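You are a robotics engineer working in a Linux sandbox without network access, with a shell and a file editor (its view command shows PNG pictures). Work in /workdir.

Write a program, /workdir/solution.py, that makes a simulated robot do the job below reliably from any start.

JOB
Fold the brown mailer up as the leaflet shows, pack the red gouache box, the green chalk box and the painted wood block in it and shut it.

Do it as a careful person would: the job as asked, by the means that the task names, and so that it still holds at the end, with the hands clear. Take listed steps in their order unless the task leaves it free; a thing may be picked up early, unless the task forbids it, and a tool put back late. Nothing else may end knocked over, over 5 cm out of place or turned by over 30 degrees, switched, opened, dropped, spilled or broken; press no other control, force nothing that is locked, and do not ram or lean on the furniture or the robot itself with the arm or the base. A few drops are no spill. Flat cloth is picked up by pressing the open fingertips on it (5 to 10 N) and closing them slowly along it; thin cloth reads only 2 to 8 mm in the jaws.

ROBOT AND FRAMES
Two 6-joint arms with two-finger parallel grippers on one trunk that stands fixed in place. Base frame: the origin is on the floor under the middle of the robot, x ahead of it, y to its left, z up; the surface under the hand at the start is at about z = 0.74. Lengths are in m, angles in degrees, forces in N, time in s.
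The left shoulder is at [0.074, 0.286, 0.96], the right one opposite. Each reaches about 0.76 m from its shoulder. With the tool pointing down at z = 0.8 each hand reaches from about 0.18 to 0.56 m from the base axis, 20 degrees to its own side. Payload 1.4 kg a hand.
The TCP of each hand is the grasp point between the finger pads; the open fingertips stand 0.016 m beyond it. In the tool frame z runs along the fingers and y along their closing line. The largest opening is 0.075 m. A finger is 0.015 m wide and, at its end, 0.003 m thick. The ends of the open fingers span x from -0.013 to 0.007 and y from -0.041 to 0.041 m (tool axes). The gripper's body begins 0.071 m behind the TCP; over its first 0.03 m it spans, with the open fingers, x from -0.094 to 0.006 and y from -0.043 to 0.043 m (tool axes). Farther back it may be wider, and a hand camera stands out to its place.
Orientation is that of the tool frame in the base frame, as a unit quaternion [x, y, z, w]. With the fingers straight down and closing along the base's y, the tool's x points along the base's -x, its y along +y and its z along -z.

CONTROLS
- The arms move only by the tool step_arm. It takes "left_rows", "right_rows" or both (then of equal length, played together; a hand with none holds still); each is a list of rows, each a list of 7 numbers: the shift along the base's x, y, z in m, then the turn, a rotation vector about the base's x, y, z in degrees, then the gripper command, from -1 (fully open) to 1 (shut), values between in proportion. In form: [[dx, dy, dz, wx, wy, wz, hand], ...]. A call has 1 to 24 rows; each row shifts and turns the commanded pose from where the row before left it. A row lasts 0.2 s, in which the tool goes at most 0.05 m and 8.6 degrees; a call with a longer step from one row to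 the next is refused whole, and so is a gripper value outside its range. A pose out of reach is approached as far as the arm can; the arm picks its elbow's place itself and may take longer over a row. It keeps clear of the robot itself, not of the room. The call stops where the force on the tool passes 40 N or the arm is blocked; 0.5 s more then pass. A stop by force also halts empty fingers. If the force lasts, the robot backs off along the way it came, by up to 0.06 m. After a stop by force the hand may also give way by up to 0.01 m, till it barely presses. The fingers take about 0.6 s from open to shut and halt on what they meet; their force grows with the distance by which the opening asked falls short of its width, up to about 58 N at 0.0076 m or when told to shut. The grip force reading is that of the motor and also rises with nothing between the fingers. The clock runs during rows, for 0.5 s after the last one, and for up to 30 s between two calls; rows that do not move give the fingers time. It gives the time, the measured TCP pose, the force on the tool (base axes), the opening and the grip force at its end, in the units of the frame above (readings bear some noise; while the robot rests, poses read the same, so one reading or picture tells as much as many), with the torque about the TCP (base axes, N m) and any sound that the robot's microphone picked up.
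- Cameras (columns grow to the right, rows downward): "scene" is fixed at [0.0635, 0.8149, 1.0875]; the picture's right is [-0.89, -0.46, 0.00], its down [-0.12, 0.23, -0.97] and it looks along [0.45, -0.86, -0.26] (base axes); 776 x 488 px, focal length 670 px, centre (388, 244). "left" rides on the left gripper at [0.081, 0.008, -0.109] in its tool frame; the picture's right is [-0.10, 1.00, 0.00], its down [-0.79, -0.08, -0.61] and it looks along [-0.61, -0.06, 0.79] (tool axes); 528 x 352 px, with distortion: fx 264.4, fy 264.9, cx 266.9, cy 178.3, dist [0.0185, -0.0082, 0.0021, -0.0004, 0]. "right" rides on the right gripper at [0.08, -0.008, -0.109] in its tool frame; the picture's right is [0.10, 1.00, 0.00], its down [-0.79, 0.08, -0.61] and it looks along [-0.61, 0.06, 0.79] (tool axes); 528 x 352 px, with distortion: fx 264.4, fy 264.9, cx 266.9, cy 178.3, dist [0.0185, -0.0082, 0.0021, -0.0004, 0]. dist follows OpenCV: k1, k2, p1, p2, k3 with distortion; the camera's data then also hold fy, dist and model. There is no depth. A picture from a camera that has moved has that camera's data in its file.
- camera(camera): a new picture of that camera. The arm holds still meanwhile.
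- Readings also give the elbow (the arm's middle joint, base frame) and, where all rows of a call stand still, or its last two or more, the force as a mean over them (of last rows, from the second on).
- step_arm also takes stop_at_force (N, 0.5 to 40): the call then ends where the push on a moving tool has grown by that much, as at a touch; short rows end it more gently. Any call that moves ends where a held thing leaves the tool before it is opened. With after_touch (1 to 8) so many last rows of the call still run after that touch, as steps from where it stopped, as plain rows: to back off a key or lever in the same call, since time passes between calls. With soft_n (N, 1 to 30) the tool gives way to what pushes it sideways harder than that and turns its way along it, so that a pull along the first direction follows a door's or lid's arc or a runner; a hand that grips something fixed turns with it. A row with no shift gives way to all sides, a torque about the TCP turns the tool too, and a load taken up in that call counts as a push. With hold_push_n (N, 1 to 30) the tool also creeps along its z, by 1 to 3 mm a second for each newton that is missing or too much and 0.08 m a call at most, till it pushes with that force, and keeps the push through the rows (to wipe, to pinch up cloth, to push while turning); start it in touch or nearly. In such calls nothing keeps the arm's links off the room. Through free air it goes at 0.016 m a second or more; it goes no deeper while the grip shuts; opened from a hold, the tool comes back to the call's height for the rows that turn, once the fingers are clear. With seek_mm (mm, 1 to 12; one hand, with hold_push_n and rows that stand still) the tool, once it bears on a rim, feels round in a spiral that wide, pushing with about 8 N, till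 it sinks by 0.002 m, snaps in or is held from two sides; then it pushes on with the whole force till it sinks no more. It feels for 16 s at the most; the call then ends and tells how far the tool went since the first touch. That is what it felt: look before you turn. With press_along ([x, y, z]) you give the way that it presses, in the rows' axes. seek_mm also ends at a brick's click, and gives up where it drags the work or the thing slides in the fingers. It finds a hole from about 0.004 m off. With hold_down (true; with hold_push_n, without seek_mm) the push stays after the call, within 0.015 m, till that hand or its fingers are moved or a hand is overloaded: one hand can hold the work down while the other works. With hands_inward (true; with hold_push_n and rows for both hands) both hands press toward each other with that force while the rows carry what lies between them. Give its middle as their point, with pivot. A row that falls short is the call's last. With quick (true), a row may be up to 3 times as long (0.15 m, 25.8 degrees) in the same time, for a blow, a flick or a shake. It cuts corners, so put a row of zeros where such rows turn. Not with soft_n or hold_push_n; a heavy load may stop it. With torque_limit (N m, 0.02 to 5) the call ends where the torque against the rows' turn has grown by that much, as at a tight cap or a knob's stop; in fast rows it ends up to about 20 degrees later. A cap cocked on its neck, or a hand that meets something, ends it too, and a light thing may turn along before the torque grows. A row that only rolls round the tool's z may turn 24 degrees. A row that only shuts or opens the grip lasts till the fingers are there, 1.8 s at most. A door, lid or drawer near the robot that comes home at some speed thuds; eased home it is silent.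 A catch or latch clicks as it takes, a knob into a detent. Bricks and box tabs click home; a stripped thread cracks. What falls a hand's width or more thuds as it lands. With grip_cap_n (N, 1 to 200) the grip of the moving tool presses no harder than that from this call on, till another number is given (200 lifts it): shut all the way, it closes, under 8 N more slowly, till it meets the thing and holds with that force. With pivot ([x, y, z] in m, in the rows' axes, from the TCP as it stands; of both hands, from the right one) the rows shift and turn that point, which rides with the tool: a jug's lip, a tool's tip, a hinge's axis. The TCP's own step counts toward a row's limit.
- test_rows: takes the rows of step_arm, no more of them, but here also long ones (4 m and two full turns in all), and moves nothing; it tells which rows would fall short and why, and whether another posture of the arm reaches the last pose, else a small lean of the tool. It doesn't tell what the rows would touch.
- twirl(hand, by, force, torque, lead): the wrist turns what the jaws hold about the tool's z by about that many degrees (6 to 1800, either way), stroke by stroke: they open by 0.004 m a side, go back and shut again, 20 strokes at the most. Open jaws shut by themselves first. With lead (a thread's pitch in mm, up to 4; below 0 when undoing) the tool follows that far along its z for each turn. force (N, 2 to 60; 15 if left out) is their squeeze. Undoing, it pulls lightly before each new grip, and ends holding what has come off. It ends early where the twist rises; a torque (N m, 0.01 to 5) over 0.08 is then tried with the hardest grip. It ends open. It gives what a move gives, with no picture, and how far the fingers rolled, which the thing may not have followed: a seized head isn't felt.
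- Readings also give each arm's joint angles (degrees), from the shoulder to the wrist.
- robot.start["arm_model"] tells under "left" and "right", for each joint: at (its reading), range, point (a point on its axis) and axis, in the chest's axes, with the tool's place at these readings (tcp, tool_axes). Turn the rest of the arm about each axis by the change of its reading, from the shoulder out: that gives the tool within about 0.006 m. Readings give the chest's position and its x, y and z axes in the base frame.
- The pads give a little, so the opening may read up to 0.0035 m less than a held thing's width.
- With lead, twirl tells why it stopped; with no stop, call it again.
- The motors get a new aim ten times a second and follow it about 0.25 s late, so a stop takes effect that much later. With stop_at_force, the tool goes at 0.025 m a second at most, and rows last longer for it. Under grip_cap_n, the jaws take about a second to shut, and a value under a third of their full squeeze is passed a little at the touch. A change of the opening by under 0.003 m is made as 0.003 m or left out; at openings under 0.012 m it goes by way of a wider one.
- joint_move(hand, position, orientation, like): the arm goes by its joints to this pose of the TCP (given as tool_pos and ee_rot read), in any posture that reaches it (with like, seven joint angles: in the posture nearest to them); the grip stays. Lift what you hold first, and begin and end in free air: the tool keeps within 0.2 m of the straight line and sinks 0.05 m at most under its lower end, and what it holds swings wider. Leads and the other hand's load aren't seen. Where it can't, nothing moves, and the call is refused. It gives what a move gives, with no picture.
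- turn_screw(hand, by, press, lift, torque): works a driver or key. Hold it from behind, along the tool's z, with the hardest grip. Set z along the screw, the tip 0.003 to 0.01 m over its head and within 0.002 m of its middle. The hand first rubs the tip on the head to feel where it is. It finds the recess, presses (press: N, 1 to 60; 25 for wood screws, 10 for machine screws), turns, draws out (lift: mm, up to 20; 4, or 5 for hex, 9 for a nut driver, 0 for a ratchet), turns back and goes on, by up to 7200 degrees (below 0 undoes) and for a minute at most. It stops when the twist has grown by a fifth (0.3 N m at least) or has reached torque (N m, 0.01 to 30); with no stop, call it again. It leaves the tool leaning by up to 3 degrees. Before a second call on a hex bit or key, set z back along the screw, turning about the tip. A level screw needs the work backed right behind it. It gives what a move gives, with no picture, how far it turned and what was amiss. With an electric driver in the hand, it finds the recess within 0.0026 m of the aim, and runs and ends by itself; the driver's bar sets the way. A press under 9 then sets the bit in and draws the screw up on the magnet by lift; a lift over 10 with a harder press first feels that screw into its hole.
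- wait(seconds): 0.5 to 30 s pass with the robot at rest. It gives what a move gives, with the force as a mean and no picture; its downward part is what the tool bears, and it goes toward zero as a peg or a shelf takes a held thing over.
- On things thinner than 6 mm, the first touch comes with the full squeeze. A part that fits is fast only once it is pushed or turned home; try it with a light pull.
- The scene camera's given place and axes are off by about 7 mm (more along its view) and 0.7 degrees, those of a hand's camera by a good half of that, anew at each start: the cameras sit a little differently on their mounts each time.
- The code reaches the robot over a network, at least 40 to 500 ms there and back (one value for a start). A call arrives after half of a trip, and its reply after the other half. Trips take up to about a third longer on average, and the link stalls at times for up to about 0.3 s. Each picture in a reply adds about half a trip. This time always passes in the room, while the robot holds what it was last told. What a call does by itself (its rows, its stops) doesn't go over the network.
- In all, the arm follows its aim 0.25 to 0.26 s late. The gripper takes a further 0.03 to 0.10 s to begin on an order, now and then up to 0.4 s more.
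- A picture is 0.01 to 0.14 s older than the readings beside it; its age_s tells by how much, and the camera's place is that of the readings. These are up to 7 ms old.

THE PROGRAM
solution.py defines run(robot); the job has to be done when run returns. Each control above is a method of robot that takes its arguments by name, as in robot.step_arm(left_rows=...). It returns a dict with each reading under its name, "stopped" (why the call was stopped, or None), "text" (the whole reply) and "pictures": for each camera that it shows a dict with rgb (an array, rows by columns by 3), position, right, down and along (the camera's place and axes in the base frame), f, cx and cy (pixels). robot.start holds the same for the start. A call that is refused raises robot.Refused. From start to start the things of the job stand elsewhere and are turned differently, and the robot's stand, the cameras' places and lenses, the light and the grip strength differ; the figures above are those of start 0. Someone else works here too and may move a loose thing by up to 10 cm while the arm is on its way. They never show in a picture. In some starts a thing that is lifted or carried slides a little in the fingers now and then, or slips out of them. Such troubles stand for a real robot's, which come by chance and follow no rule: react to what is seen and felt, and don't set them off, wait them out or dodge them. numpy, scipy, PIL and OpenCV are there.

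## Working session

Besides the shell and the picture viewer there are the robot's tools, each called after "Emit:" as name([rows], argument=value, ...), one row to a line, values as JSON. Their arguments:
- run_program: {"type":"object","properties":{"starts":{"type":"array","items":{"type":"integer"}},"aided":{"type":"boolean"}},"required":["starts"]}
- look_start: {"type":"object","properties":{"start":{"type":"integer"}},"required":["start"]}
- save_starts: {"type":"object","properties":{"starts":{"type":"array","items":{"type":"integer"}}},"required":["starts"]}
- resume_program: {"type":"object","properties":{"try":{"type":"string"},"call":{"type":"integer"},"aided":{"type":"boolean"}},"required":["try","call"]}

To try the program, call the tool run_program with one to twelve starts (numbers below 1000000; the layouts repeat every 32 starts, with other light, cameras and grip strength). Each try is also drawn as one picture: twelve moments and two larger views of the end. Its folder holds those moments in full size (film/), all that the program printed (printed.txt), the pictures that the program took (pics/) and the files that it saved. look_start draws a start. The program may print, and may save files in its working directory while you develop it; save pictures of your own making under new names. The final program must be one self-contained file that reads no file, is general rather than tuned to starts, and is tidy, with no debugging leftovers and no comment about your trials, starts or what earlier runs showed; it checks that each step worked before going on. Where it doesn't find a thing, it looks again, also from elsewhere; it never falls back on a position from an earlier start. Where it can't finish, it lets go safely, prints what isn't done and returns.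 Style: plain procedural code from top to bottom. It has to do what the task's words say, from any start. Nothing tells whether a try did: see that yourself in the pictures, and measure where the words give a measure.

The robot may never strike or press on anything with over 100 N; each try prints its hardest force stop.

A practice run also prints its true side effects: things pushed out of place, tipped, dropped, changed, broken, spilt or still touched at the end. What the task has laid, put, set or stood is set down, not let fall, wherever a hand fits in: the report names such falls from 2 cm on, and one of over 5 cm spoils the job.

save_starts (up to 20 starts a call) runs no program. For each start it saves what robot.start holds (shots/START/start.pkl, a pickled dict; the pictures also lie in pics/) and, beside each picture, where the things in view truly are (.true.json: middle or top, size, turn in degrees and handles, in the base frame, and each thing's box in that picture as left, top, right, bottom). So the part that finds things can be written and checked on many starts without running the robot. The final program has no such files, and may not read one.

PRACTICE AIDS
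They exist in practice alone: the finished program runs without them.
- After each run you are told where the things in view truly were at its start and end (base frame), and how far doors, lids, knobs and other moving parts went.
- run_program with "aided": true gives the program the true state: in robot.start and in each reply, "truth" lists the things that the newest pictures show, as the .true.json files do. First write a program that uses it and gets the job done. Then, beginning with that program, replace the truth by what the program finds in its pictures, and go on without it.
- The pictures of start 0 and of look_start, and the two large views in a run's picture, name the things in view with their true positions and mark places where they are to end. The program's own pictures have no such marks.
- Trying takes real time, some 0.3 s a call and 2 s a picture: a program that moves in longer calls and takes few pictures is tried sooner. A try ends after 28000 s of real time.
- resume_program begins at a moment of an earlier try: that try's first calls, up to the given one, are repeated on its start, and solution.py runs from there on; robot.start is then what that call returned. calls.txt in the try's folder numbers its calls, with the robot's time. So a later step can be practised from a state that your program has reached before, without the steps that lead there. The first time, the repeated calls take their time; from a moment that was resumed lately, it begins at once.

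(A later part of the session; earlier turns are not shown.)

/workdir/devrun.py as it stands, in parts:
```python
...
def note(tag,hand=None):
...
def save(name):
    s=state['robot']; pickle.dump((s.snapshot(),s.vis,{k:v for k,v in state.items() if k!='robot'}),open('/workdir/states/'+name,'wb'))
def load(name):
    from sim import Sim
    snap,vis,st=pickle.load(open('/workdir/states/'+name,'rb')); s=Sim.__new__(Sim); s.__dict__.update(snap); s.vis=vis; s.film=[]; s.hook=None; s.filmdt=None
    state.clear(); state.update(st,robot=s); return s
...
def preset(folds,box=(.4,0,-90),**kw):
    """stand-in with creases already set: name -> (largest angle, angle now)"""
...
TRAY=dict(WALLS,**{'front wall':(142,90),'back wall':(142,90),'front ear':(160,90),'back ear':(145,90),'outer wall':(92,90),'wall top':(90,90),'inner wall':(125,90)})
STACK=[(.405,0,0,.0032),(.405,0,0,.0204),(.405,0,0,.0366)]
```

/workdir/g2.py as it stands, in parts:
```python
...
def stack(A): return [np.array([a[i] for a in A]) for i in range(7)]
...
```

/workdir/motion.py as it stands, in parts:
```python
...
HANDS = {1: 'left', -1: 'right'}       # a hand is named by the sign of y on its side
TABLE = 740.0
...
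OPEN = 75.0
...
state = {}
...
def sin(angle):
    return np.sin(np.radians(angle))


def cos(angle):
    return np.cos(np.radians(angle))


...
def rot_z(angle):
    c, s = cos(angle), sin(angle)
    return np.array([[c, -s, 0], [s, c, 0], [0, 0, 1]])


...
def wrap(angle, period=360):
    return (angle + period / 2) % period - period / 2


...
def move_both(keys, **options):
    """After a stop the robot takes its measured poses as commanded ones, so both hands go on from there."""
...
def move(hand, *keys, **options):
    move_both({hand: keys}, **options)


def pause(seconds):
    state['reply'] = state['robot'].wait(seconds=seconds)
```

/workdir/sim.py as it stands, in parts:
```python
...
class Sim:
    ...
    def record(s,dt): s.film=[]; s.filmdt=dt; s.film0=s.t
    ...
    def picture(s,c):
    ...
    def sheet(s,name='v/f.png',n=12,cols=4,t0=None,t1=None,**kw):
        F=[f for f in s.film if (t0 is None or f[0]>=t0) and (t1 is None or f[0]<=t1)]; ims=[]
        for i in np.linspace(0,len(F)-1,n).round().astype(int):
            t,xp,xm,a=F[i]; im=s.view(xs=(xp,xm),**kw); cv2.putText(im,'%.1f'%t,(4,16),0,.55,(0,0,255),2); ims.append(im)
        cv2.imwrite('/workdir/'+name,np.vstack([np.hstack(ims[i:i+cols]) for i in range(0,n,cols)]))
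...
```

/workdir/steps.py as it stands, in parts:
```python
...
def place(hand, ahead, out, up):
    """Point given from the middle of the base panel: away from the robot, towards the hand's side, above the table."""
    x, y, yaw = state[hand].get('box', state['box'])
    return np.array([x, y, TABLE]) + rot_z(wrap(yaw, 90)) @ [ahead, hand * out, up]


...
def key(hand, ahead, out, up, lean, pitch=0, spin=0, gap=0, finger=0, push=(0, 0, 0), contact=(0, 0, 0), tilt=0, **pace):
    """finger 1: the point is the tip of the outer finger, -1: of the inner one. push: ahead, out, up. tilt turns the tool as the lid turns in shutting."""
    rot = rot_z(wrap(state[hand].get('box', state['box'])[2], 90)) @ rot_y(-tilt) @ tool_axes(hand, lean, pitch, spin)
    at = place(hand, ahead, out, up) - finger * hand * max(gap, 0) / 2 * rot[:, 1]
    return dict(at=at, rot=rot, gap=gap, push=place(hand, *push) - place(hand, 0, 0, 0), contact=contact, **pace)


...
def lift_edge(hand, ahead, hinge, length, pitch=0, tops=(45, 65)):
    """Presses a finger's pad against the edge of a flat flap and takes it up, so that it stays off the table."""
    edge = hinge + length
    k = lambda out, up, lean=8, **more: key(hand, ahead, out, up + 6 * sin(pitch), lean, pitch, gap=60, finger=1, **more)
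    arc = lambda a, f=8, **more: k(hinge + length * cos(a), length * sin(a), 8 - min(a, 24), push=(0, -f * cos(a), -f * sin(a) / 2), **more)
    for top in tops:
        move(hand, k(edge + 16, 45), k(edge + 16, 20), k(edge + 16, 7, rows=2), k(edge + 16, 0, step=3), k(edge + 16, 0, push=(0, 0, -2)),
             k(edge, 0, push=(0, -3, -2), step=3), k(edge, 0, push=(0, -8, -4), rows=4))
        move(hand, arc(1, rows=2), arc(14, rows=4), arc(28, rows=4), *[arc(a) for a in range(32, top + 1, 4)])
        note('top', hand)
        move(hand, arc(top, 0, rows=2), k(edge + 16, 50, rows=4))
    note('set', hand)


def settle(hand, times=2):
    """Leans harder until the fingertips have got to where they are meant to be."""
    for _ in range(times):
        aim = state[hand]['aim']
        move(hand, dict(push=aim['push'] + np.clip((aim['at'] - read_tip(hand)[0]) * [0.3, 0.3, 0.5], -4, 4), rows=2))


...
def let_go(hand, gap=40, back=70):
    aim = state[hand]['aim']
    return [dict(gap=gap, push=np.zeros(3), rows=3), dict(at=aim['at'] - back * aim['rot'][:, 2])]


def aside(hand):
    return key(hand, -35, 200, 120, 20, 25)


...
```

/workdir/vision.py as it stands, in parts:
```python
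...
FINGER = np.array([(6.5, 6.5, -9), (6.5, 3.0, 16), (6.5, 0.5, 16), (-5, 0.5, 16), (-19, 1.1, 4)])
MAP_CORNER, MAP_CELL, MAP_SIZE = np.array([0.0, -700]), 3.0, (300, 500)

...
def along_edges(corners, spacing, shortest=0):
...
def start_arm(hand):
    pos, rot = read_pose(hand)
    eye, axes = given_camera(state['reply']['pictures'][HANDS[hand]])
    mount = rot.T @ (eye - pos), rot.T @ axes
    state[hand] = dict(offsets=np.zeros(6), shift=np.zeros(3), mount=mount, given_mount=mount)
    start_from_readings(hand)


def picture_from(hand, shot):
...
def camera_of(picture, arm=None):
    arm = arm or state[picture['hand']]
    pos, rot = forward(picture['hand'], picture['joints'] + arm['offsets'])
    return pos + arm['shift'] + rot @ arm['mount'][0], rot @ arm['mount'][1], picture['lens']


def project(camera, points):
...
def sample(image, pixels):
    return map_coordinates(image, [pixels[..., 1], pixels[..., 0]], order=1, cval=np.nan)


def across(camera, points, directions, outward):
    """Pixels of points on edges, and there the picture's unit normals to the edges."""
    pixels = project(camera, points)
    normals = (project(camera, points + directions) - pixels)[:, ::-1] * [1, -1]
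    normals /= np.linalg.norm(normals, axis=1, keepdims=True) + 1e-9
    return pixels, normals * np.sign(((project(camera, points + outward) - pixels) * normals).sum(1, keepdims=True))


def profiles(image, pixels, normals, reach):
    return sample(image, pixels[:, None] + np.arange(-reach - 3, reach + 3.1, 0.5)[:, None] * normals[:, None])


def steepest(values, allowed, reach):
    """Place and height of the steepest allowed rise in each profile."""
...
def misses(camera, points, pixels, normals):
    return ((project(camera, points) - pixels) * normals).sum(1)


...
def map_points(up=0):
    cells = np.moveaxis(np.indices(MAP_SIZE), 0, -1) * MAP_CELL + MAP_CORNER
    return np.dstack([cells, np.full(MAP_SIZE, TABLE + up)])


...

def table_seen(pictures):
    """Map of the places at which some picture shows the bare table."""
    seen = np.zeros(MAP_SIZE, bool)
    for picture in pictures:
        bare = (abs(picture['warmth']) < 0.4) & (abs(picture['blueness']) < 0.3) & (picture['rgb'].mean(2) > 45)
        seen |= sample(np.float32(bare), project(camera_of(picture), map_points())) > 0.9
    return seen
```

```bash
cd /workdir; cat >> steps.py <<'E'


def on_lid(lid, tuck, reach, off):
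    """Ahead and up of a point off the outside of the tuck (reach from its crease) or of the lid (reach below 0)."""
    slope = lid + tuck * (reach > 0)
    return np.array([56.5 - 109.6 * sin(lid) - reach * sin(slope) + off * cos(slope), 70.7 + 109.6 * cos(lid) + reach * cos(slope) + off * sin(slope)])


def clamp_lid(hand):
    """The fingers reach over the flat wing and pinch the edge of the lid."""
    at_lid = lambda out, gap, **more: key(hand, 55, out, 125 + (out - 68) / 3, 72, 3, -90, gap, **more)
    move(hand, key(hand, 20, 210, 150, 50, 15, -55, 60), at_lid(170, 66), at_lid(68, 66, step=20), at_lid(68, 0, rows=6), dict(rows=2), grip_cap_n=30)
    note('clamp', hand)


def fold_tuck(hand):
    def sweeping(tuck, out=45, reach=42):
        ahead, up = on_lid(0, tuck, reach, 7.5)
        return key(hand, ahead, out, up, 70, 10, -90, tilt=np.interp(tuck, [0, 140], [-50, 20]))

    move(hand, key(hand, 40, 190, 190, 55, 15, -50), sweeping(-30, 130), sweeping(-30), *map(sweeping, np.linspace(-20, 60, 9)))
    note('sweep', hand)
    move(hand, *map(sweeping, np.linspace(70, 138, 8)))
    note('swept', hand)
    pause(4)
    move(hand, *map(sweeping, np.linspace(125, 55, 6)), sweeping(55, 130))
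    note('free', hand)


def hold_front(hand):
    at_front = lambda up, gap, **more: key(hand, -56.5, 35 + (up - 48) / 2, up, 35, 0, -90, gap, **more)
    move(hand, key(hand, -45, 150, 130, 35, 10, -60, 40), at_front(100, 50), at_front(48, 50, step=15), at_front(48, 0, rows=5), dict(rows=2), dict(push=[0, 0, -5], rows=2), grip_cap_n=30)
    note('front', hand)


def fold_wing(hand, angle=163):
    def sweeping(a, reach=45):
        return key(hand, 56.5 - reach * sin(a) + 5 * cos(a), 79.7 + reach * cos(a) + 3 * sin(a), 117, 68, np.interp(a, [20, 130], [-3, 35]), np.interp(a, [40, 130], [0, 35]))

    move(hand, key(hand, 30, 210, 140, 55, 10), key(hand, 85, 185, 130, 68, 0), *map(sweeping, np.linspace(-30, 70, 11)))
    note('sweep', hand)
    move(hand, *map(sweeping, np.linspace(80, angle, 10)))
    settle(hand, 1)
    note('swept', hand)
    pause(3)
    move(hand, *map(sweeping, np.linspace(150, 75, 6)), key(hand, 0, 170, 130, 55, 25, 10))
    note('free', hand)


def close_lid(hand):
    def around_tuck(lid, tuck, above=0, **pace):
        """One fingertip on the lid and one on the tuck, at the same distance from their crease."""
        tilt = lid + tuck / 2 - 90
        on_top, on_tuck = on_lid(lid, tuck, -36, 1.5), on_lid(lid, tuck, 36, 1.5)
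        ahead, up = (on_top + on_tuck) / 2 + (6 + above) * np.array([-sin(tilt), cos(tilt)])
        return key(hand, ahead, 52, up, 70, 10, -90, min(np.linalg.norm(on_top - on_tuck) + above, OPEN), tilt=tilt, **pace)

    def on_top(lid, **pace):
        ahead, up = on_lid(lid, 0, -36, 1.5) + 6 * np.array([-sin(35), cos(35)])
        return key(hand, ahead, 52, up, 70, 10, -90, OPEN, finger=hand * 0 - 1, tilt=35, **pace)

    move(hand, key(hand, 40, 170, 220, 55, 15, -50, 60), around_tuck(0, 85, 45), around_tuck(0, 85, 10, step=12), around_tuck(3, 95, rows=4), around_tuck(10, 122, rows=6), grip_cap_n=6)
    note('V', hand)
    for lids in [(15, 20, 25, 30, 35), (40, 44, 48), (52, 55), (58, 60), (63, 66)]:
        move(hand, *[around_tuck(lid, 122) for lid in lids])
        note('L%d' % lids[-1], hand)
    move(hand, on_top(68, rows=4), *map(on_top, range(71, 90, 3)))
    note('down', hand)
E
cat > t10.py <<'E'
from devrun import *
import sys
s=preset(TRAY,box=(.395,0,-90),items=[(x-.005,y,w,z) for x,y,w,z in STACK]); s.cards={(0,0):0}; s.record(.5)
h=1
clamp_lid(-h); fold_tuck(h); s.sheet('v/f1.png',az=130,el=25,dist=.6,at=(.43,0,.87))
move(-h,*let_go(-h,50,100)); note('let',-h); save('tuck')
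s.record(.5); hold_front(-h); fold_wing(h); s.sheet('v/f2.png',az=130,el=25,dist=.6,at=(.43,0,.87))
move(-h,*let_go(-h,40,70)); hold_front(h); fold_wing(-h); move(h,*let_go(h,40,70),aside(h)); note('let',h); save('wings')
s.record(.5); close_lid(-h); s.sheet('v/f3.png',az=-120,el=20,dist=.6,at=(.41,0,.85))
E
time python3 t10.py | cut -c1-260
```

```text
  3   3 preset F=90 B=90 T=23 rbe=90 rfe=91 rO=90 rt=90 rI=90 lbe=90 lfe=91 lO=90 lt=90 lI=90  {} <>
  5  10 clamp  r e(-1,-2,-1) w0 F(0,0,0) g3 box(1,3,-3)  {rf-1|rW 9 rf1|Lid 19 rf1|rW 5 rf-1|Lid 18} <>
  7  17 sweep  l e(2,1,3) w1 F(0,0,0) g0 T=56 margin-11  {rf1|Lid 17 rf1|rW 11 rf-1|Lid 18 rf-1|rW 10 lf1|T 1 lf-1|T 1} <>
  8  19 swept  l e(2,0,4) w1 F(-1,1,1) g0 T=131  {lf1|T 1 lf-1|T 1 rf1|Lid 6 rf1|rW 3 rf-1|Lid 5 rf-1|rW 3} <>
 10  26 free   l e(2,3,-1) w1 F(0,0,0) g0 Lid=2 T=81  {lf1|T 1 lf-1|T 1 rf1|Lid 5 rf1|rW 12 rf-1|Lid 8 rf-1|rW 10} <>
 11  28 let    r e(3,4,-1) w1 F(0,0,0) g50  {rf1|Lid 4 rf1|rW 5 rf-1|Lid 5 rf-1|rW 5} <>
 13  35 front  r e(0,1,-2) w1 F(-1,-2,8) g3 B=88 box(0,5,-1)  {rf-1|F 10 rf1|F 9} <>
 15  42 sweep  l e(3,2,-2) w1 F(0,1,0) g0 B=92 T=77 lW=72 box(2,4,-2)  {rf1|F 9 rf-1|F 10 lf1|lW 1 lf-1|lW 1 rbody|T 1} <>
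 17  45 swept  l e(0,0,-2) w1 F(0,0,0) g0 B=84 Lid=0 lW=146  {lf1|lW 1 lf-1|lW 1 rf1|F 9 rf-1|F 9} <>
 19  51 free   l e(1,1,2) w0 F(0,0,0) g0 lW=89 box(3,3,-2)  {lf1|lW 1 lf-1|lW 1 rf1|F 8 rf-1|F 9} <rbe|rt 1 lbe|lt 1>
 22  60 front  l e(2,0,-2) w1 F(1,0,3) g3 box(2,5,0)  {rf1|F 8 rf-1|F 9 lf1|F 11 lf-1|F 11} <rbe|rt 1 lbe|lt 1>
 24  67 sweep  r e(-1,1,0) w0 F(0,1,0) g0 B=90 Lid=2 rW=68  {lf1|F 9 lf-1|F 10 rf1|rW 1 rf-1|rW 1 lbody|lW 1} <>
 26  71 swept  r e(-1,1,-5) w1 F(-1,1,1) g0 B=84 Lid=-1 rW=138 box(3,6,1)  {lf1|F 8 lf-1|F 10 rf1|rW 2 lbody|lW 1} <>
 28  77 free   r e(1,1,2) w0 F(0,0,0) g0 rW=85  {lf1|F 7 lf-1|F 10 rf1|rW 1} <rbe|rt 2 lbe|lt 2>
 29  82 let    l e(0,0,0) w0 F(0,0,0) g0 F=88  {lf1|F 7 lf-1|F 10} <rbe|rt 1 lbe|lt 1>
 31  88 V      r e(0,-1,6) w1 F(0,1,2) g38 B=92 Lid=11 T=114  {rf-1|Lid 4 rf1|T 2} <rbe|rt 1 lbe|lt 1>
 32  90 L35    r e(14,0,17) w4 F(1,1,2) g38 Lid=18 T=127 tilt2  {rf1|T 2 rf-1|Lid 3} <rW|rI 13>
 33  91 L48    r e(19,-1,32) w7 F(-1,5,9) g38 T=133 rt=93 rI=87 rW=87 tilt5  {rf1|T 2 rf-1|Lid 8 rf1|rW 13} <rfe|rI 1 rW|rI 51 rbe|rO 2 rbe|rI 1 rfe|rO 2>
 34  92 L55    r e(-2,-1,1) w1 F(-1,0,1) g38 Lid=54 T=117 rt=90 rI=90 rW=89 box(3,7,1)  {rf1|T 3 rf1|rW 17 rf-1|Lid 9} <base|red gouache box 1 rfe|rO 2 rfe|rI 1 rW|rI 60 rbe|rO 3 rbe|rI 2>
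 35  93 L60    r e(-2,-1,2) w1 F(-1,0,1) g38 Lid=58 margin5  {rf1|T 1 rf-1|Lid 2} <>
 36  94 L66    r e(-1,-2,4) w2 F(-1,0,1) g38 Lid=62 margin-1  {rf1|T 1 rf-1|Lid 2} <>
 37  97 down   r e(-3,-1,1) w1 F(-1,0,1) g75 B=88 T=113 box(16,7,6) margin0  {rf1|T 2 rf-1|Lid 0} <>
real	0m51.612s
user	0m51.546s
sys	0m0.108s
```

```bash
cd /workdir; python3 - <<'E'
s=open('steps.py').read()
a=s.index('def hold_front'); b=s.index('def close_lid')
s=s[:a]+'''def at_wing(hand, angle, gap, reach=40, **more):
    """The nearer fingertip on the outside of the wing as it stands at this angle."""
    return key(hand, 55 - reach * sin(angle) + 3 * cos(angle), 79.7 + reach * cos(angle) + 2 * sin(angle), 112, 76, 3, -90, gap, finger=-1, **more)


def fold_wing(hand):
    """Sweeps the wing round and ends pinching it against the lid, which also holds the lid."""
    move(hand, at_wing(hand, -15, 0, 115), *[at_wing(hand, a, np.interp(a, [45, 85], [0, 66])) for a in np.linspace(-35, 115, 16)])
    note('sweep', hand)
    move(hand, at_wing(hand, 140, 48, rows=3), at_wing(hand, 178, 0, 36, rows=6), dict(rows=3), grip_cap_n=30)
    note('pinch', hand)


def leave_wing(hand):
    return [at_wing(hand, 140, 48, rows=4), at_wing(hand, 105, 60, rows=3), at_wing(hand, 85, 60, rows=2), key(hand, 20, 170, 130, 70, 8, -80, 60)]


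'''+s[b:]
s=s.replace("finger=hand * 0 - 1","finger=1")
open('steps.py','w').write(s)
E
cat > t10.py <<'E'
from devrun import *
import sys
s=preset(TRAY,box=(.395,0,-90),items=[(x-.005,y,w,z) for x,y,w,z in STACK]); s.cards={(0,0):0}; s.record(.5)
h=1
clamp_lid(-h); fold_tuck(h); save('tuck')
s.record(.5); fold_wing(h)
move(-h,*let_go(-h,40,100)); note('let',-h); fold_wing(-h); pause(5); move_both({k:leave_wing(k) for k in HANDS}); note('left',2); s.sheet('v/f2.png',az=160,el=25,dist=.6,at=(.43,0,.87)); move(h,aside(h)); save('wings')
s.record(.5); close_lid(-h); s.sheet('v/f3.png',az=-150,el=20,dist=.6,at=(.41,0,.85))
E
time python3 t10.py | cut -c1-260
```

```text
  3   3 preset F=90 B=90 T=23 rbe=90 rfe=91 rO=90 rt=90 rI=90 lbe=90 lfe=91 lO=90 lt=90 lI=90  {} <>
  5  10 clamp  r e(-1,-2,-1) w0 F(0,0,0) g3 box(1,3,-3)  {rf-1|rW 9 rf1|Lid 19 rf1|rW 5 rf-1|Lid 18} <>
  7  17 sweep  l e(2,1,3) w1 F(0,0,0) g0 T=56 margin-11  {rf1|Lid 17 rf1|rW 11 rf-1|Lid 18 rf-1|rW 10 lf1|T 1 lf-1|T 1} <>
  8  19 swept  l e(2,0,4) w1 F(-1,1,1) g0 T=131  {lf1|T 1 lf-1|T 1 rf1|Lid 6 rf1|rW 3 rf-1|Lid 5 rf-1|rW 3} <>
 10  26 free   l e(2,3,-1) w1 F(0,0,0) g0 Lid=2 T=81  {lf1|T 1 lf-1|T 1 rf1|Lid 5 rf1|rW 12 rf-1|Lid 8 rf-1|rW 10} <>
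 11  31 sweep  l e(0,2,0) w0 F(0,1,0) g66 lW=112 box(2,3,-3)  {rf1|Lid 22 rf1|rW 8 rf-1|Lid 12 rf-1|rW 10 lf-1|lW 22 lf1|lW 1} <>
 12  34 pinch  l e(3,5,-2) w1 F(-1,5,0) g4 rW=6 lW=180 box(-1,-6,2)  {lf-1|lW 5 rf1|Lid 32 rf1|rW 7 rf-1|Lid 18 rf-1|rW 12 lf1|Lid 12 lf1|lW 8 lf-1|Lid 26} <>
 13  36 let    r e(3,4,-1) w1 F(0,0,0) g40 rW=3 box(-1,-9,3)  {lf1|Lid 9 lf1|lW 6 lf-1|Lid 26 lf-1|lW 5 rf1|Lid 30 rf-1|Lid 14 rf-1|rW 10} <>
 14  41 sweep  r e(2,3,-1) w1 F(0,1,0) g66 rW=128 box(-3,-13,3)  {lf1|Lid 6 lf1|lW 6 lf-1|Lid 6 lf-1|lW 6 rf1|rW 5} <>
 15  44 pinch  r e(6,10,-3) w2 F(-1,8,1) g6 rW=180 box(-5,-6,2)  {lf1|Lid 9 lf1|lW 6 lf-1|Lid 26 lf-1|lW 7 rf1|rW 11 rf1|T 14 rf-1|Lid 19 rf-1|rW 12 rf1|Lid 26} <>
 17  52 left   l e(2,2,2) w1 F(0,0,0) g60 r e(2,2,2) w1 F(0,0,0) g60 B=85 rW=114 lW=116 box(-7,-2,0)  {lf1|Lid 14 lf1|lW 9 lf-1|Lid 26 lf-1|lW 5 rf1|Lid 26 rf1|rW 4 rf-1|Lid 19 rf-1|rW 12} <>
 19  60 V      r e(-5,-1,6) w2 F(-1,1,2) g38 B=88 Lid=12 T=114  {rf1|T 7 rf-1|Lid 5} <T|rW 3>
 20  62 L35    r e(-2,-2,6) w1 F(-1,1,2) g38 B=85 Lid=39 box(-5,0,0)  {rf1|T 6 rf-1|Lid 3} <T|rW 2>
 21  63 L48    r e(-4,-2,2) w1 F(-1,1,1) g38 Lid=54  {rf1|T 2 rf-1|Lid 3} <>
 22  64 L55    r e(-3,-2,2) w1 F(-1,0,1) g38 Lid=61  {rf1|T 2 rf-1|Lid 3} <>
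 23  65 L60    r e(-3,-2,2) w1 F(-1,0,1) g38 Lid=66 box(-4,1,0) margin5  {rf1|T 1 rf-1|Lid 2} <>
 24  66 L66    r e(-2,-3,3) w3 F(-1,0,1) g38 Lid=71 margin-1  {rf1|T 1 rf-1|Lid 2} <>
 25  69 down   r e(23,-5,45) w4 F(-3,6,10) g75 F=92 Lid=66 T=104 box(-1,9,0) margin-7  {rf1|T 2 rf-1|Lid 1 rf1|F 12} <base|rfe 2 base|lfe 2>
real	0m54.428s
user	0m53.971s
sys	0m0.181s
```

View /workdir/v/f2.png

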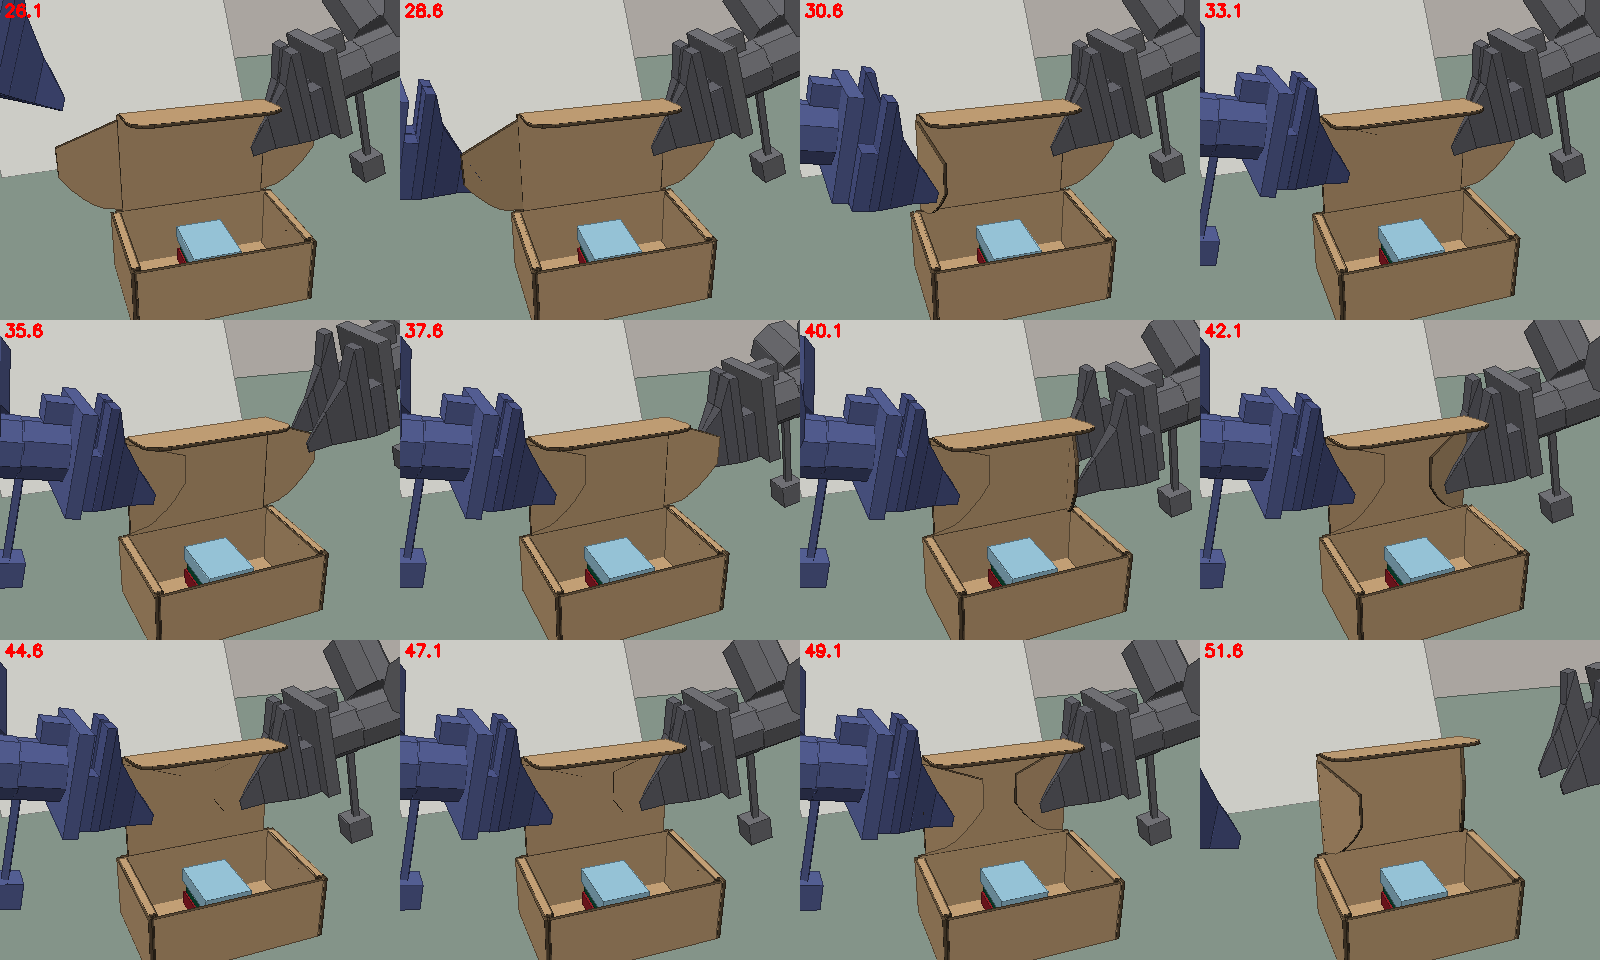

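```bash
cd /workdir; python3 - <<'E'
s=open('steps.py').read()
a=s.index('def at_wing')
s=s[:a]+'''def at_wing(hand, angle, gap, reach=42, **more):
    """The nearer fingertip on the outside of the wing as it stands at this angle."""
    return key(hand, 55 - reach * sin(angle) + 3 * cos(angle), 79.7 + reach * cos(angle) + 2 * sin(angle), 112, 76, 3, -90, gap, finger=-1, **more)


def fold_wing(hand):
    """Sweeps the wing round and ends pinching it against the lid, which also holds the lid."""
    move(hand, dict(at=place(hand, 45, 185, 150)), at_wing(hand, -20, 0, 105), *[at_wing(hand, a, np.interp(a, [45, 85, 125], [0, 66, 58])) for a in np.linspace(-35, 125, 17)])
    note('sweep', hand)
    move(hand, at_wing(hand, 178, 0, 23, rows=8), dict(rows=3), grip_cap_n=20)
    note('pinch', hand)


def leave_wing(hand):
    return [at_wing(hand, 125, 58, rows=6), at_wing(hand, 85, 62, rows=4), key(hand, 20, 170, 130, 70, 8, -80, 60)]


def close_lid(hand):
    def around_tuck(lid, tuck, above=0, **pace):
        """One fingertip on the lid and one on the tuck, at the same distance from their crease."""
        tilt = lid + tuck / 2 - 90
        on_top, on_tuck = on_lid(lid, tuck, -36, 1.5), on_lid(lid, tuck, 36, 1.5)
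        ahead, up = (on_top + on_tuck) / 2 + (6 + above) * np.array([-sin(tilt), cos(tilt)])
        return key(hand, ahead, 52, up, 70, 7, -90, min(np.linalg.norm(on_top - on_tuck) + above, OPEN), tilt=tilt, **pace)

    def on_top(lid, tilt=8, gap=OPEN, **more):
        ahead, up = on_lid(lid, 0, -36, 1.5) + 6 * np.array([-sin(tilt), cos(tilt)])
        return key(hand, ahead, 52, up, 70, 7, -90, gap, finger=1, tilt=tilt, **more)

    move(hand, key(hand, 40, 170, 220, 55, 15, -50, 60), around_tuck(0, 85, 45), around_tuck(0, 85, 10, step=12), around_tuck(3, 95, rows=4), around_tuck(10, 122, rows=6), grip_cap_n=6)
    note('V', hand)
    for lids in [(15, 20, 25, 30, 35), (40, 44, 48), (52, 55), (58, 60, 63)]:
        move(hand, *[around_tuck(lid, 122) for lid in lids])
        note('L%d' % lids[-1], hand)
    move(hand, on_top(68, 18, 48, rows=3), on_top(72, gap=70, rows=3))
    note('open', hand)
    move(hand, *map(on_top, range(75, 91, 3)), on_top(90, push=(0, 0, -7), rows=3))
    note('down', hand)
    pause(5)
    move(hand, on_top(90, rows=2), on_top(70, rows=4), key(hand, -30, 170, 130, 50, 15, -50))
    note('free', hand)
'''
open('steps.py','w').write(s)
E
(time python3 t10.py) 2>&1 | cut -c1-260 > v/o1.txt &
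python3 - <<'E'
import json,numpy as np
for n in range(32):
    T={}
    for c in('scene','left','right'):
        for t in json.load(open(f'shots/{n}/pics/000_{c}.true.json'))['things']:
            if 'mailer ' not in t['name']: T[t['name']]=t
    print(n,'  '.join('%s(%d,%d,%d)'%(k[:5],t['centre'][0]*1000,t['centre'][1]*1000,t['yaw']) for k,t in sorted(T.items()) if 'centre' in t), {k:t['size'] for k,t in T.items() if 'mailer' not in k} if n<3 else '')
E
wait; cat v/o1.txt
```

```text
0 brown(508,-66,19)  green(543,-325,-10)  paint(441,316,-42)  red g(404,-341,2) {'red gouache box': [0.078, 0.046, 0.017], 'green chalk box': [0.072, 0.042, 0.016], 'painted wood block': [0.066, 0.05, 0.016]}
1 brown(453,125,-34)  green(551,-225,44)  paint(412,461,126)  red g(320,-252,90) {'red gouache box': [0.078, 0.046, 0.017], 'green chalk box': [0.072, 0.042, 0.016], 'painted wood block': [0.066, 0.05, 0.016]}
2 brown(364,-41,-94)  green(488,-299,14)  paint(483,386,-164)  red g(329,-324,178) {'red gouache box': [0.078, 0.046, 0.017], 'green chalk box': [0.072, 0.042, 0.016], 'painted wood block': [0.066, 0.05, 0.016]}
3 brown(425,114,-86)  green(501,-307,-179)  paint(466,424,102)  red g(364,-321,-19) 
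4 brown(315,148,-84)  green(448,-181,-73)  paint(286,497,-58)  red g(335,-217,47) 
5 brown(467,15,-91)  green(564,-279,1)  paint(472,367,141)  red g(375,-299,39) 
6 brown(301,-7,-83)  green(346,-372,7)  paint(380,318,-53)  red g(226,-385,-120) 
7 brown(416,35,-122)  green(411,-271,-135)  paint(383,428,93)  red g(313,-257,9) 
8 brown(382,-9,-110)  green(411,-318,-69)  paint(408,362,61)  red g(309,-351,160) 
9 brown(489,125,-166)  green(595,-264,-67)  paint(443,405,160)  red g(369,-243,-24) 
10 brown(452,107,-124)  green(592,-261,109)  paint(431,420,-139)  red g(439,-248,-102) 
11 brown(303,3,-109)  green(391,-344,1)  paint(375,361,141)  red g(252,-318,-48) 
12 brown(461,27,-96)  green(578,-342,33)  paint(526,372,-101)  red g(418,-347,174) 
13 brown(433,188,-134)  green(493,-181,-143)  paint(387,497,135)  red g(363,-204,-156) 
14 brown(456,41,-37)  green(575,-212,53)  paint(490,429,-61)  red g(382,-271,-152) 
15 brown(400,-52,-86)  green(550,-374,-155)  paint(470,342,14)  red g(382,-353,-162) 
16 brown(368,65,-55)  green(434,-251,-171)  paint(351,447,16)  red g(315,-229,-128) 
17 brown(397,110,-23)  green(421,-168,123)  paint(332,448,-81)  red g(337,-212,77) 
18 brown(299,93,-104)  green(439,-213,93)  paint(315,423,130)  red g(241,-254,-80) 
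19 brown(408,20,-92)  green(552,-372,-66)  paint(466,360,-122)  red g(306,-337,-98) 
20 brown(437,-85,-70)  green(529,-394,-30)  paint(481,250,129)  red g(350,-359,59) 
21 brown(332,41,-87)  green(430,-350,-45)  paint(371,339,-80)  red g(261,-343,9) 
22 brown(500,79,-136)  green(593,-301,-74)  paint(478,335,-82)  red g(360,-296,22) 
23 brown(320,168,-131)  green(351,-154,-6)  paint(287,491,-59)  red g(222,-162,-136) 
24 brown(423,75,-122)  green(546,-266,116)  paint(459,414,106)  red g(396,-319,3) 
25 brown(405,103,-127)  green(492,-270,-72)  paint(377,397,-13)  red g(272,-252,-105) 
26 brown(416,-35,-79)  green(482,-409,159)  paint(448,294,-103)  red g(329,-369,-175) 
  3   3 preset F=90 B=90 T=23 rbe=90 rfe=91 rO=90 rt=90 rI=90 lbe=90 lfe=91 lO=90 lt=90 lI=90  {} <>
  5  10 clamp  r e(-1,-2,-1) w0 F(0,0,0) g3 box(1,3,-3)  {rf-1|rW 9 rf1|Lid 19 rf1|rW 5 rf-1|Lid 18} <>
  7  17 sweep  l e(2,1,3) w1 F(0,0,0) g0 T=56 margin-11  {rf1|Lid 17 rf1|rW 11 rf-1|Lid 18 rf-1|rW 10 lf1|T 1 lf-1|T 1} <>
  8  19 swept  l e(2,0,4) w1 F(-1,1,1) g0 T=131  {lf1|T 1 lf-1|T 1 rf1|Lid 6 rf1|rW 3 rf-1|Lid 5 rf-1|rW 3} <>
 10  26 free   l e(2,3,-1) w1 F(0,0,0) g0 Lid=2 T=81  {lf1|T 1 lf-1|T 1 rf1|Lid 5 rf1|rW 12 rf-1|Lid 8 rf-1|rW 10} <>
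 12  32 sweep  l e(0,2,-1) w0 F(0,1,1) g58 lW=121 box(2,3,-3)  {rf1|Lid 19 rf1|rW 12 rf-1|Lid 10 rf-1|rW 10 lf-1|lW 21 lf1|lW 1} <>
 13  35 pinch  l e(7,3,-1) w2 F(1,3,0) g5 rW=2 lW=180 box(1,1,-1)  {lf-1|lW 6 rf1|Lid 32 rf1|rW 8 rf-1|Lid 18 rf-1|rW 12 lf1|Lid 7 lf1|lW 5 lf-1|Lid 15} <>
 14  37 let    r e(3,4,-1) w1 F(0,0,0) g40 box(4,-6,4)  {lf1|Lid 9 lf1|lW 6 lf-1|Lid 14 lf-1|lW 7 rf1|Lid 30 rf-1|Lid 17 rf-1|rW 11} <>
 15  42 sweep  r e(0,2,-2) w1 F(0,1,0) g58 rW=126 box(1,-8,4)  {lf1|Lid 9 lf1|lW 5 lf-1|Lid 7 lf-1|lW 7 rf1|rW 5} <>
 16  45 pinch  r e(7,3,-1) w2 F(0,3,0) g5 rW=180 box(-1,-6,2) tilt1  {lf1|Lid 12 lf1|lW 8 lf-1|Lid 16 lf-1|lW 6 rf1|rW 8 rf-1|Lid 6 rf-1|rW 5 rf1|Lid 15} <>
 18  53 left   l e(2,3,2) w1 F(0,0,0) g60 r e(2,3,2) w1 F(0,0,0) g60 B=86 rW=114 lW=116 box(1,-5,1)  {lf1|Lid 12 lf1|lW 8 lf-1|Lid 14 lf-1|lW 6 rf1|Lid 15 rf1|rW 5 rf-1|Lid 6 rf-1|rW 4} <>
 21  62 V      r e(-1,-1,6) w1 F(0,1,2) g38 B=92 Lid=9 T=114  {rf-1|Lid 2 rf1|T 2} <>
 22  64 L35    r e(-3,-1,3) w1 F(-1,1,2) g38 Lid=37  {rf1|T 2 rf-1|Lid 1} <>
 23  65 L48    r e(-4,-1,1) w1 F(-1,1,1) g38 B=90 Lid=51 box(2,-4,1)  {rf1|T 2 rf-1|Lid 3} <>
 24  66 L55    r e(-3,-1,0) w1 F(-1,1,1) g38 Lid=58  {rf1|T 1 rf-1|Lid 2} <>
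 25  68 L63    r e(-3,-2,0) w1 F(-1,0,1) g38 Lid=65 T=112  {rf1|T 1 rf-1|Lid 2} <>
 26  69 open   r e(9,-1,9) w3 F(0,0,2) g70 F=84 B=92 Lid=60 T=103 box(3,-2,1)  {rf1|T 2 rf-1|Lid 2} <>
 27  72 down   r e(1,1,-3) w1 F(-1,2,7) g75 Lid=90 T=90  {rf-1|Lid 8} <base|T 2>
 29  80 free   r e(1,0,0) w0 F(0,0,0) g0 Lid=88  {rf-1|Lid 9} <base|T 3>

real	0m51.070s
user	0m50.415s
sys	0m0.181sTraceback (most recent call last):
  File "<stdin>", line 7, in <module>
  File "<stdin>", line 7, in <genexpr>
KeyError: 'yaw'
```

```bash
cd /workdir; cat > t11.py <<'E'
from devrun import *
s=load('tuck'); hand=1
move(hand, dict(at=place(hand, 45, 185, 150))); note('a',1)
move(hand, at_wing(hand, -20, 0, 105)); note('b',1)
for part in np.array_split(np.linspace(-35, 125, 17),6):
    move(hand,*[at_wing(hand, a, np.interp(a, [45, 85, 125], [0, 66, 58])) for a in part]); note('%d'%part[-1],1)
E
python3 t11.py | cut -c1-220
python3 - <<'E'
import json,numpy as np
for n in range(27,32):
    T={}
    for c in('scene','left','right'):
        for t in json.load(open(f'shots/{n}/pics/000_{c}.true.json'))['things']:
            if 'mailer ' not in t['name']: T[t['name']]=t
    print(n,'  '.join('%s(%d,%d,%s)'%(k[:5],t['centre'][0]*1000,t['centre'][1]*1000,t.get('yaw')) for k,t in sorted(T.items()) if 'centre' in t))
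E
```

```text
 11  27 a      l e(1,2,-2) w1 F(0,0,0) g0 F=90 B=89 Lid=2 T=81 rbe=90 rfe=91 rO=90 rt=90 rI=90 lbe=90 lfe=91 lO=90 lt=90 lI=90 box(1,3,-3)  {rf1|Lid 4 rf1|rW 5 rf-1|Lid 5 rf-1|rW 5} <>
 12  29 b      l e(0,1,-2) w0 F(0,0,0) g0  {rf1|Lid 4 rf1|rW 5 rf-1|Lid 6 rf-1|rW 5} <>
 13  30 -15    l e(-4,1,0) w1 F(0,0,0) g0 lW=9  {rf1|Lid 10 rf1|rW 11 rf-1|Lid 9 rf-1|rW 10 lf-1|lW 19} <>
 14  32 15     l e(3,1,1) w1 F(1,2,0) g0 lW=21  {lf-1|lW 1 rf1|Lid 17 rf1|rW 8 rf-1|Lid 11 rf-1|rW 9 lf1|lW 1} <>
 15  33 45     l e(5,2,1) w1 F(0,1,1) g0 lW=48  {lf1|lW 1 lf-1|lW 1 rf1|Lid 19 rf1|rW 8 rf-1|Lid 11 rf-1|rW 10} <>
 16  34 75     l e(1,1,0) w0 F(0,1,1) g50 lW=80  {lf1|lW 1 lf-1|lW 2 rf1|Lid 19 rf1|rW 8 rf-1|Lid 10 rf-1|rW 9} <>
 17  35 105    l e(1,2,0) w0 F(0,1,1) g62 lW=105  {lf-1|lW 2 rf1|Lid 5 rf1|rW 5 rf-1|Lid 5 rf-1|rW 5} <>
 18  36 125    l e(0,2,-1) w0 F(0,1,1) g58 lW=121  {rf1|Lid 8 rf1|rW 6 rf-1|Lid 17 rf-1|rW 5 lf-1|lW 2} <>
27 blue (631,588,None)  brown(464,10,-158.0)  green(512,-354,28.0)  paint(448,341,45.0)  red g(402,-345,-77.0)  yello(627,-575,None)
28 brown(375,114,-92.0)  green(458,-255,-82.0)  paint(335,425,107.0)  red g(326,-273,-150.0)
29 brown(312,15,-48.0)  green(422,-412,-151.0)  paint(286,293,9.0)  red g(296,-361,-173.0)
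30 brown(436,27,-12.0)  green(491,-345,1.0)  paint(386,364,132.0)  red g(374,-356,-4.0)
31 brown(461,73,-55.0)  green(507,-370,71.0)  paint(383,357,-168.0)  red g(364,-300,-88.0)
```

```bash
cd /workdir; python3 - <<'E'
s=open('steps.py').read()
s=s.replace("move(hand, dict(at=place(hand, 45, 185, 150)), at_wing(hand, -20, 0, 105), *[at_wing(hand, a, np.interp(a, [45, 85, 125], [0, 66, 58])) for a in np.linspace(-35, 125, 17)])",
"move(hand, dict(at=place(hand, 45, 185, 150)), at_wing(hand, -25, 0, 105), at_wing(hand, -50, 0, 55), *[at_wing(hand, a, np.interp(a, [45, 85, 125], [0, 66, 58])) for a in np.linspace(-35, 125, 17)])")
s=s.replace("(58, 60, 63)]","(58, 60, 62, 64, 66)]").replace("move(hand, on_top(68, 18, 48, rows=3), on_top(72, gap=70, rows=3))","move(hand, on_top(71, 22, 42, rows=5), on_top(75, gap=56, rows=5), on_top(78, rows=4))").replace("range(75, 91, 3)","range(81, 91, 3)")
open('steps.py','w').write(s)
E
python3 - <<'E'
import json,numpy as np,cv2
rows=[]
for name in('red gouache box','green chalk box','painted wood block'):
    ims=[]
    for n in range(32):
        best=None
        for c in('left','right'):
            for t in json.load(open(f'shots/{n}/pics/000_{c}.true.json'))['things']:
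                if t['name']==name and 'box' in t:
                    l,tp,r,b=t['box']
                    if l>2 and r<525 and tp>2 and b<349 and (best is None or (r-l)*(b-tp)>best[0]): best=((r-l)*(b-tp),c,t['box'])
        if best:
            im=cv2.imread(f'shots/{n}/pics/000_{best[1]}.png'); l,tp,r,b=best[2]; cx,cy=(l+r)//2+60,(tp+b)//2+60
            im=cv2.copyMakeBorder(im,60,60,60,60,0)[cy-45:cy+45,cx-50:cx+50]; im=cv2.resize(im,None,fx=1.6,fy=1.6,interpolation=cv2.INTER_CUBIC); cv2.putText(im,str(n),(2,14),0,.5,(255,255,255),1); ims.append(im)
    print(name,len(ims)); ims=(ims+[0*rows[0][:144,:160] if rows else 0*ims[0]]*20)[:20]
    rows+=[np.hstack(ims[:10]),np.hstack(ims[10:])]
cv2.imwrite('v/i.png',np.vstack(rows))
E
```

```text
red gouache box 20
green chalk box 28
painted wood block 23
```

View /workdir/v/i.png

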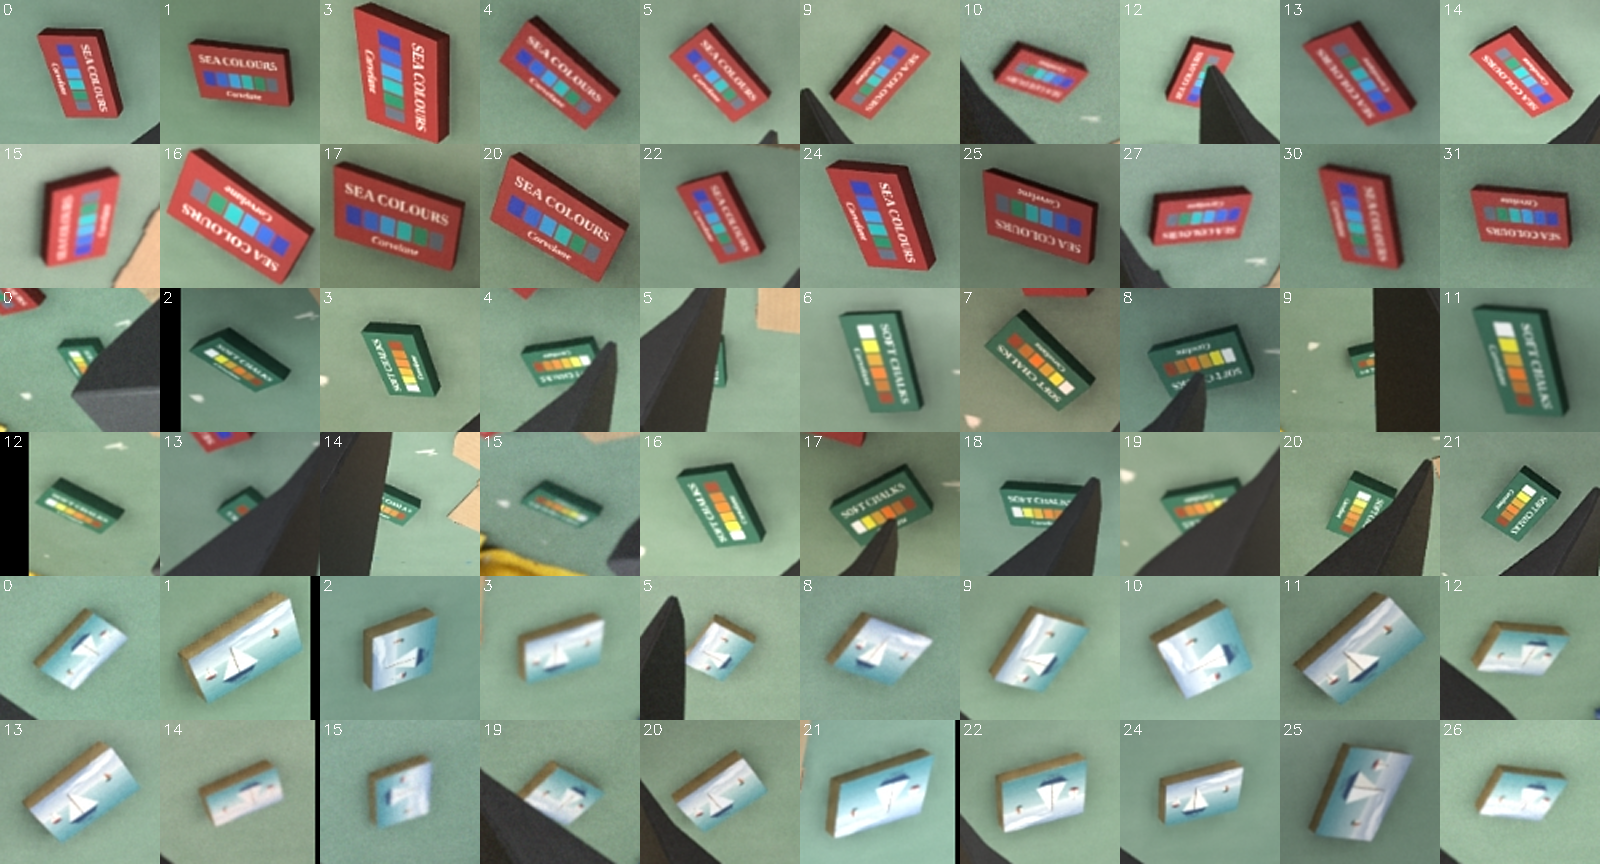

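```bash
cd /workdir; cat >> vision.py <<'E'


def looks_like(item, picture):
    warmth, blueness, light = picture['warmth'], picture['blueness'], picture['rgb'].mean(2)
    if item == 'red gouache box':
        return (warmth > 2) & (blueness > -0.5) & (light > 25)
    if item == 'green chalk box':
        return (warmth < -0.6) & (blueness < 0.6) & (blueness > -0.8) & (light > 20)
    return (blueness > 0.3) & (blueness < 1.4) & (warmth < 0.9) & (light > 0.8 * np.median(light[bare_table(picture)]))


def search_item(item, picture, floor=0, near=None):
    """Best match of an item's top, as it lies this high above the table: score and pose. near: x, y and the radius to search in."""
    length, width, height = ITEMS[item]
    points = map_points(floor + height)
    alike = np.nan_to_num(sample(np.float32(looks_like(item, picture)), project(camera_of(picture), points)), nan=0.1)
    x, y, radius = near or (400, 0, 700)
    allowed = np.hypot(points[..., 0] - x, points[..., 1] - y) < radius
    cells, best = np.moveaxis(np.indices((51, 51)) - 25, 0, -1) * MAP_CELL, (-1, None)
    for yaw in range(0, 180, 6):
        outside = (abs(cells @ rot_z(yaw)[:2, :2]) - [length / 2, width / 2]).max(2)
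        inside, rim = (outside < 0) * (1.0 + (outside > -9)), (outside > 3) & (outside < 24)
        scores = cv2.filter2D(alike, -1, np.float32(inside / inside.sum() - 1.5 * rim / rim.sum())) * allowed
        cell = np.unravel_index(scores.argmax(), MAP_SIZE)
        if scores[cell] > best[0]:
            best = scores[cell], np.r_[points[cell][:2], yaw]
    return best


def fit_item(item, picture, pose, floor=0):
    """Refines an item's pose on its outline. Also gives the share of the outline that agrees."""
    length, width, height = ITEMS[item]
    corners = np.array([(1, 1, 0), (-1, 1, 0), (-1, -1, 0), (1, -1, 0), (1, 1, 0)]) * [length / 2, width / 2, 0]
    points, directions = along_edges(corners, 4)
    outward = np.cross(directions, [0, 0, 1])
    camera, colour = camera_of(picture), np.log(picture['rgb'] + 30)
    lying = lambda pose, points: points @ rot_z(pose[2]).T + [*pose[:2], TABLE + floor]
    points[:, 2] = height * (((camera[0] - lying(pose, points)) * (outward @ rot_z(pose[2]).T)).sum(1) < 0)
    for reach in (9, 5, 3):
        pixels, normals = across(camera, lying(pose, points), directions @ rot_z(pose[2]).T, outward @ rot_z(pose[2]).T)
        values = np.stack([profiles(colour[..., i], pixels, normals, reach) for i in range(3)], -1)
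        values = values - values[:, -1:]
        values = -np.minimum(np.linalg.norm(values - 0.7 * values.mean(2, keepdims=True), axis=2), 0.4)
        shift, rise = steepest(values, values[:, 12:] > -0.08, reach)
        found = rise > 0.04
        target = (pixels + shift[:, None] * normals)[found], normals[found]
        fit = least_squares(lambda x: np.r_[(x - pose) / 15, misses(camera, lying(x, points[found]), *target)], pose, loss='cauchy', f_scale=reach / 4)
        pose = fit.x
    return pose, (abs(fit.fun[3:]) < 2).sum() / len(points)
E
python3 - <<'E'
s=open('/workdir/vision.py').read()
s=s.replace("MAP_CORNER, MAP_CELL","ITEMS = {'red gouache box': (78, 46, 17), 'green chalk box': (72, 42, 16), 'painted wood block': (66, 50, 16)}\nMAP_CORNER, MAP_CELL",1)
s=s.replace('''def table_seen(pictures):''','''def bare_table(picture):
    return (abs(picture['warmth']) < 0.4) & (abs(picture['blueness']) < 0.3) & (picture['rgb'].mean(2) > 45)


def table_seen(pictures):''')
s=s.replace('''        bare = (abs(picture['warmth']) < 0.4) & (abs(picture['blueness']) < 0.3) & (picture['rgb'].mean(2) > 45)
        seen |= sample(np.float32(bare),''','''        seen |= sample(np.float32(bare_table(picture)),''')
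open('/workdir/vision.py','w').write(s)
E
cat > it1.py <<'E'
from devrun import *
import json,sys
class R: ncalls=0
t0=time.time(); out={k:[] for k in ITEMS}
for n in range(32):
    st=pickle.load(open(f'shots/{n}/start.pkl','rb')); state.clear(); state.update(robot=R,reply=st)
    for h in HANDS:
        start_arm(h); pic=picture_from(h,st['pictures'][HANDS[h]])
        T={t['name']:t for t in json.load(open(f'shots/{n}/pics/000_{HANDS[h]}.true.json'))['things']}
        for it in ITEMS:
            sc,p=search_item(it,pic); p2,ag=fit_item(it,pic,p); t=T.get(it)
            if t:
                l,tp,r,b=t['box']; cut=not(l>2 and r<525 and tp>2 and b<349); d=p2-[t['centre'][0]*1000,t['centre'][1]*1000,t['yaw']]; d[2]=wrap(d[2],180); d0=p-p2; d0[2]=wrap(d0[2],180)
                out[it].append('%d%s:%.2f/%.2f(%d,%d,%d)'%(n,'c'*cut,sc,ag,*d))
            elif sc>.15: out[it].append('[%d FALSE %.2f/%.2f]'%(n,sc,ag))
for k,v in out.items(): print(k,' '.join(v))
print(time.time()-t0)
E
python3 it1.py
```

```text
Traceback (most recent call last):
  File "/workdir/it1.py", line 13, in <module>
    l,tp,r,b=t['box']; cut=not(l>2 and r<525 and tp>2 and b<349); d=p2-[t['centre'][0]*1000,t['centre'][1]*1000,t['yaw']]; d[2]=wrap(d[2],180); d0=p-p2; d0[2]=wrap(d0[2],180)
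             ~^^^^^^^
KeyError: 'box'
```

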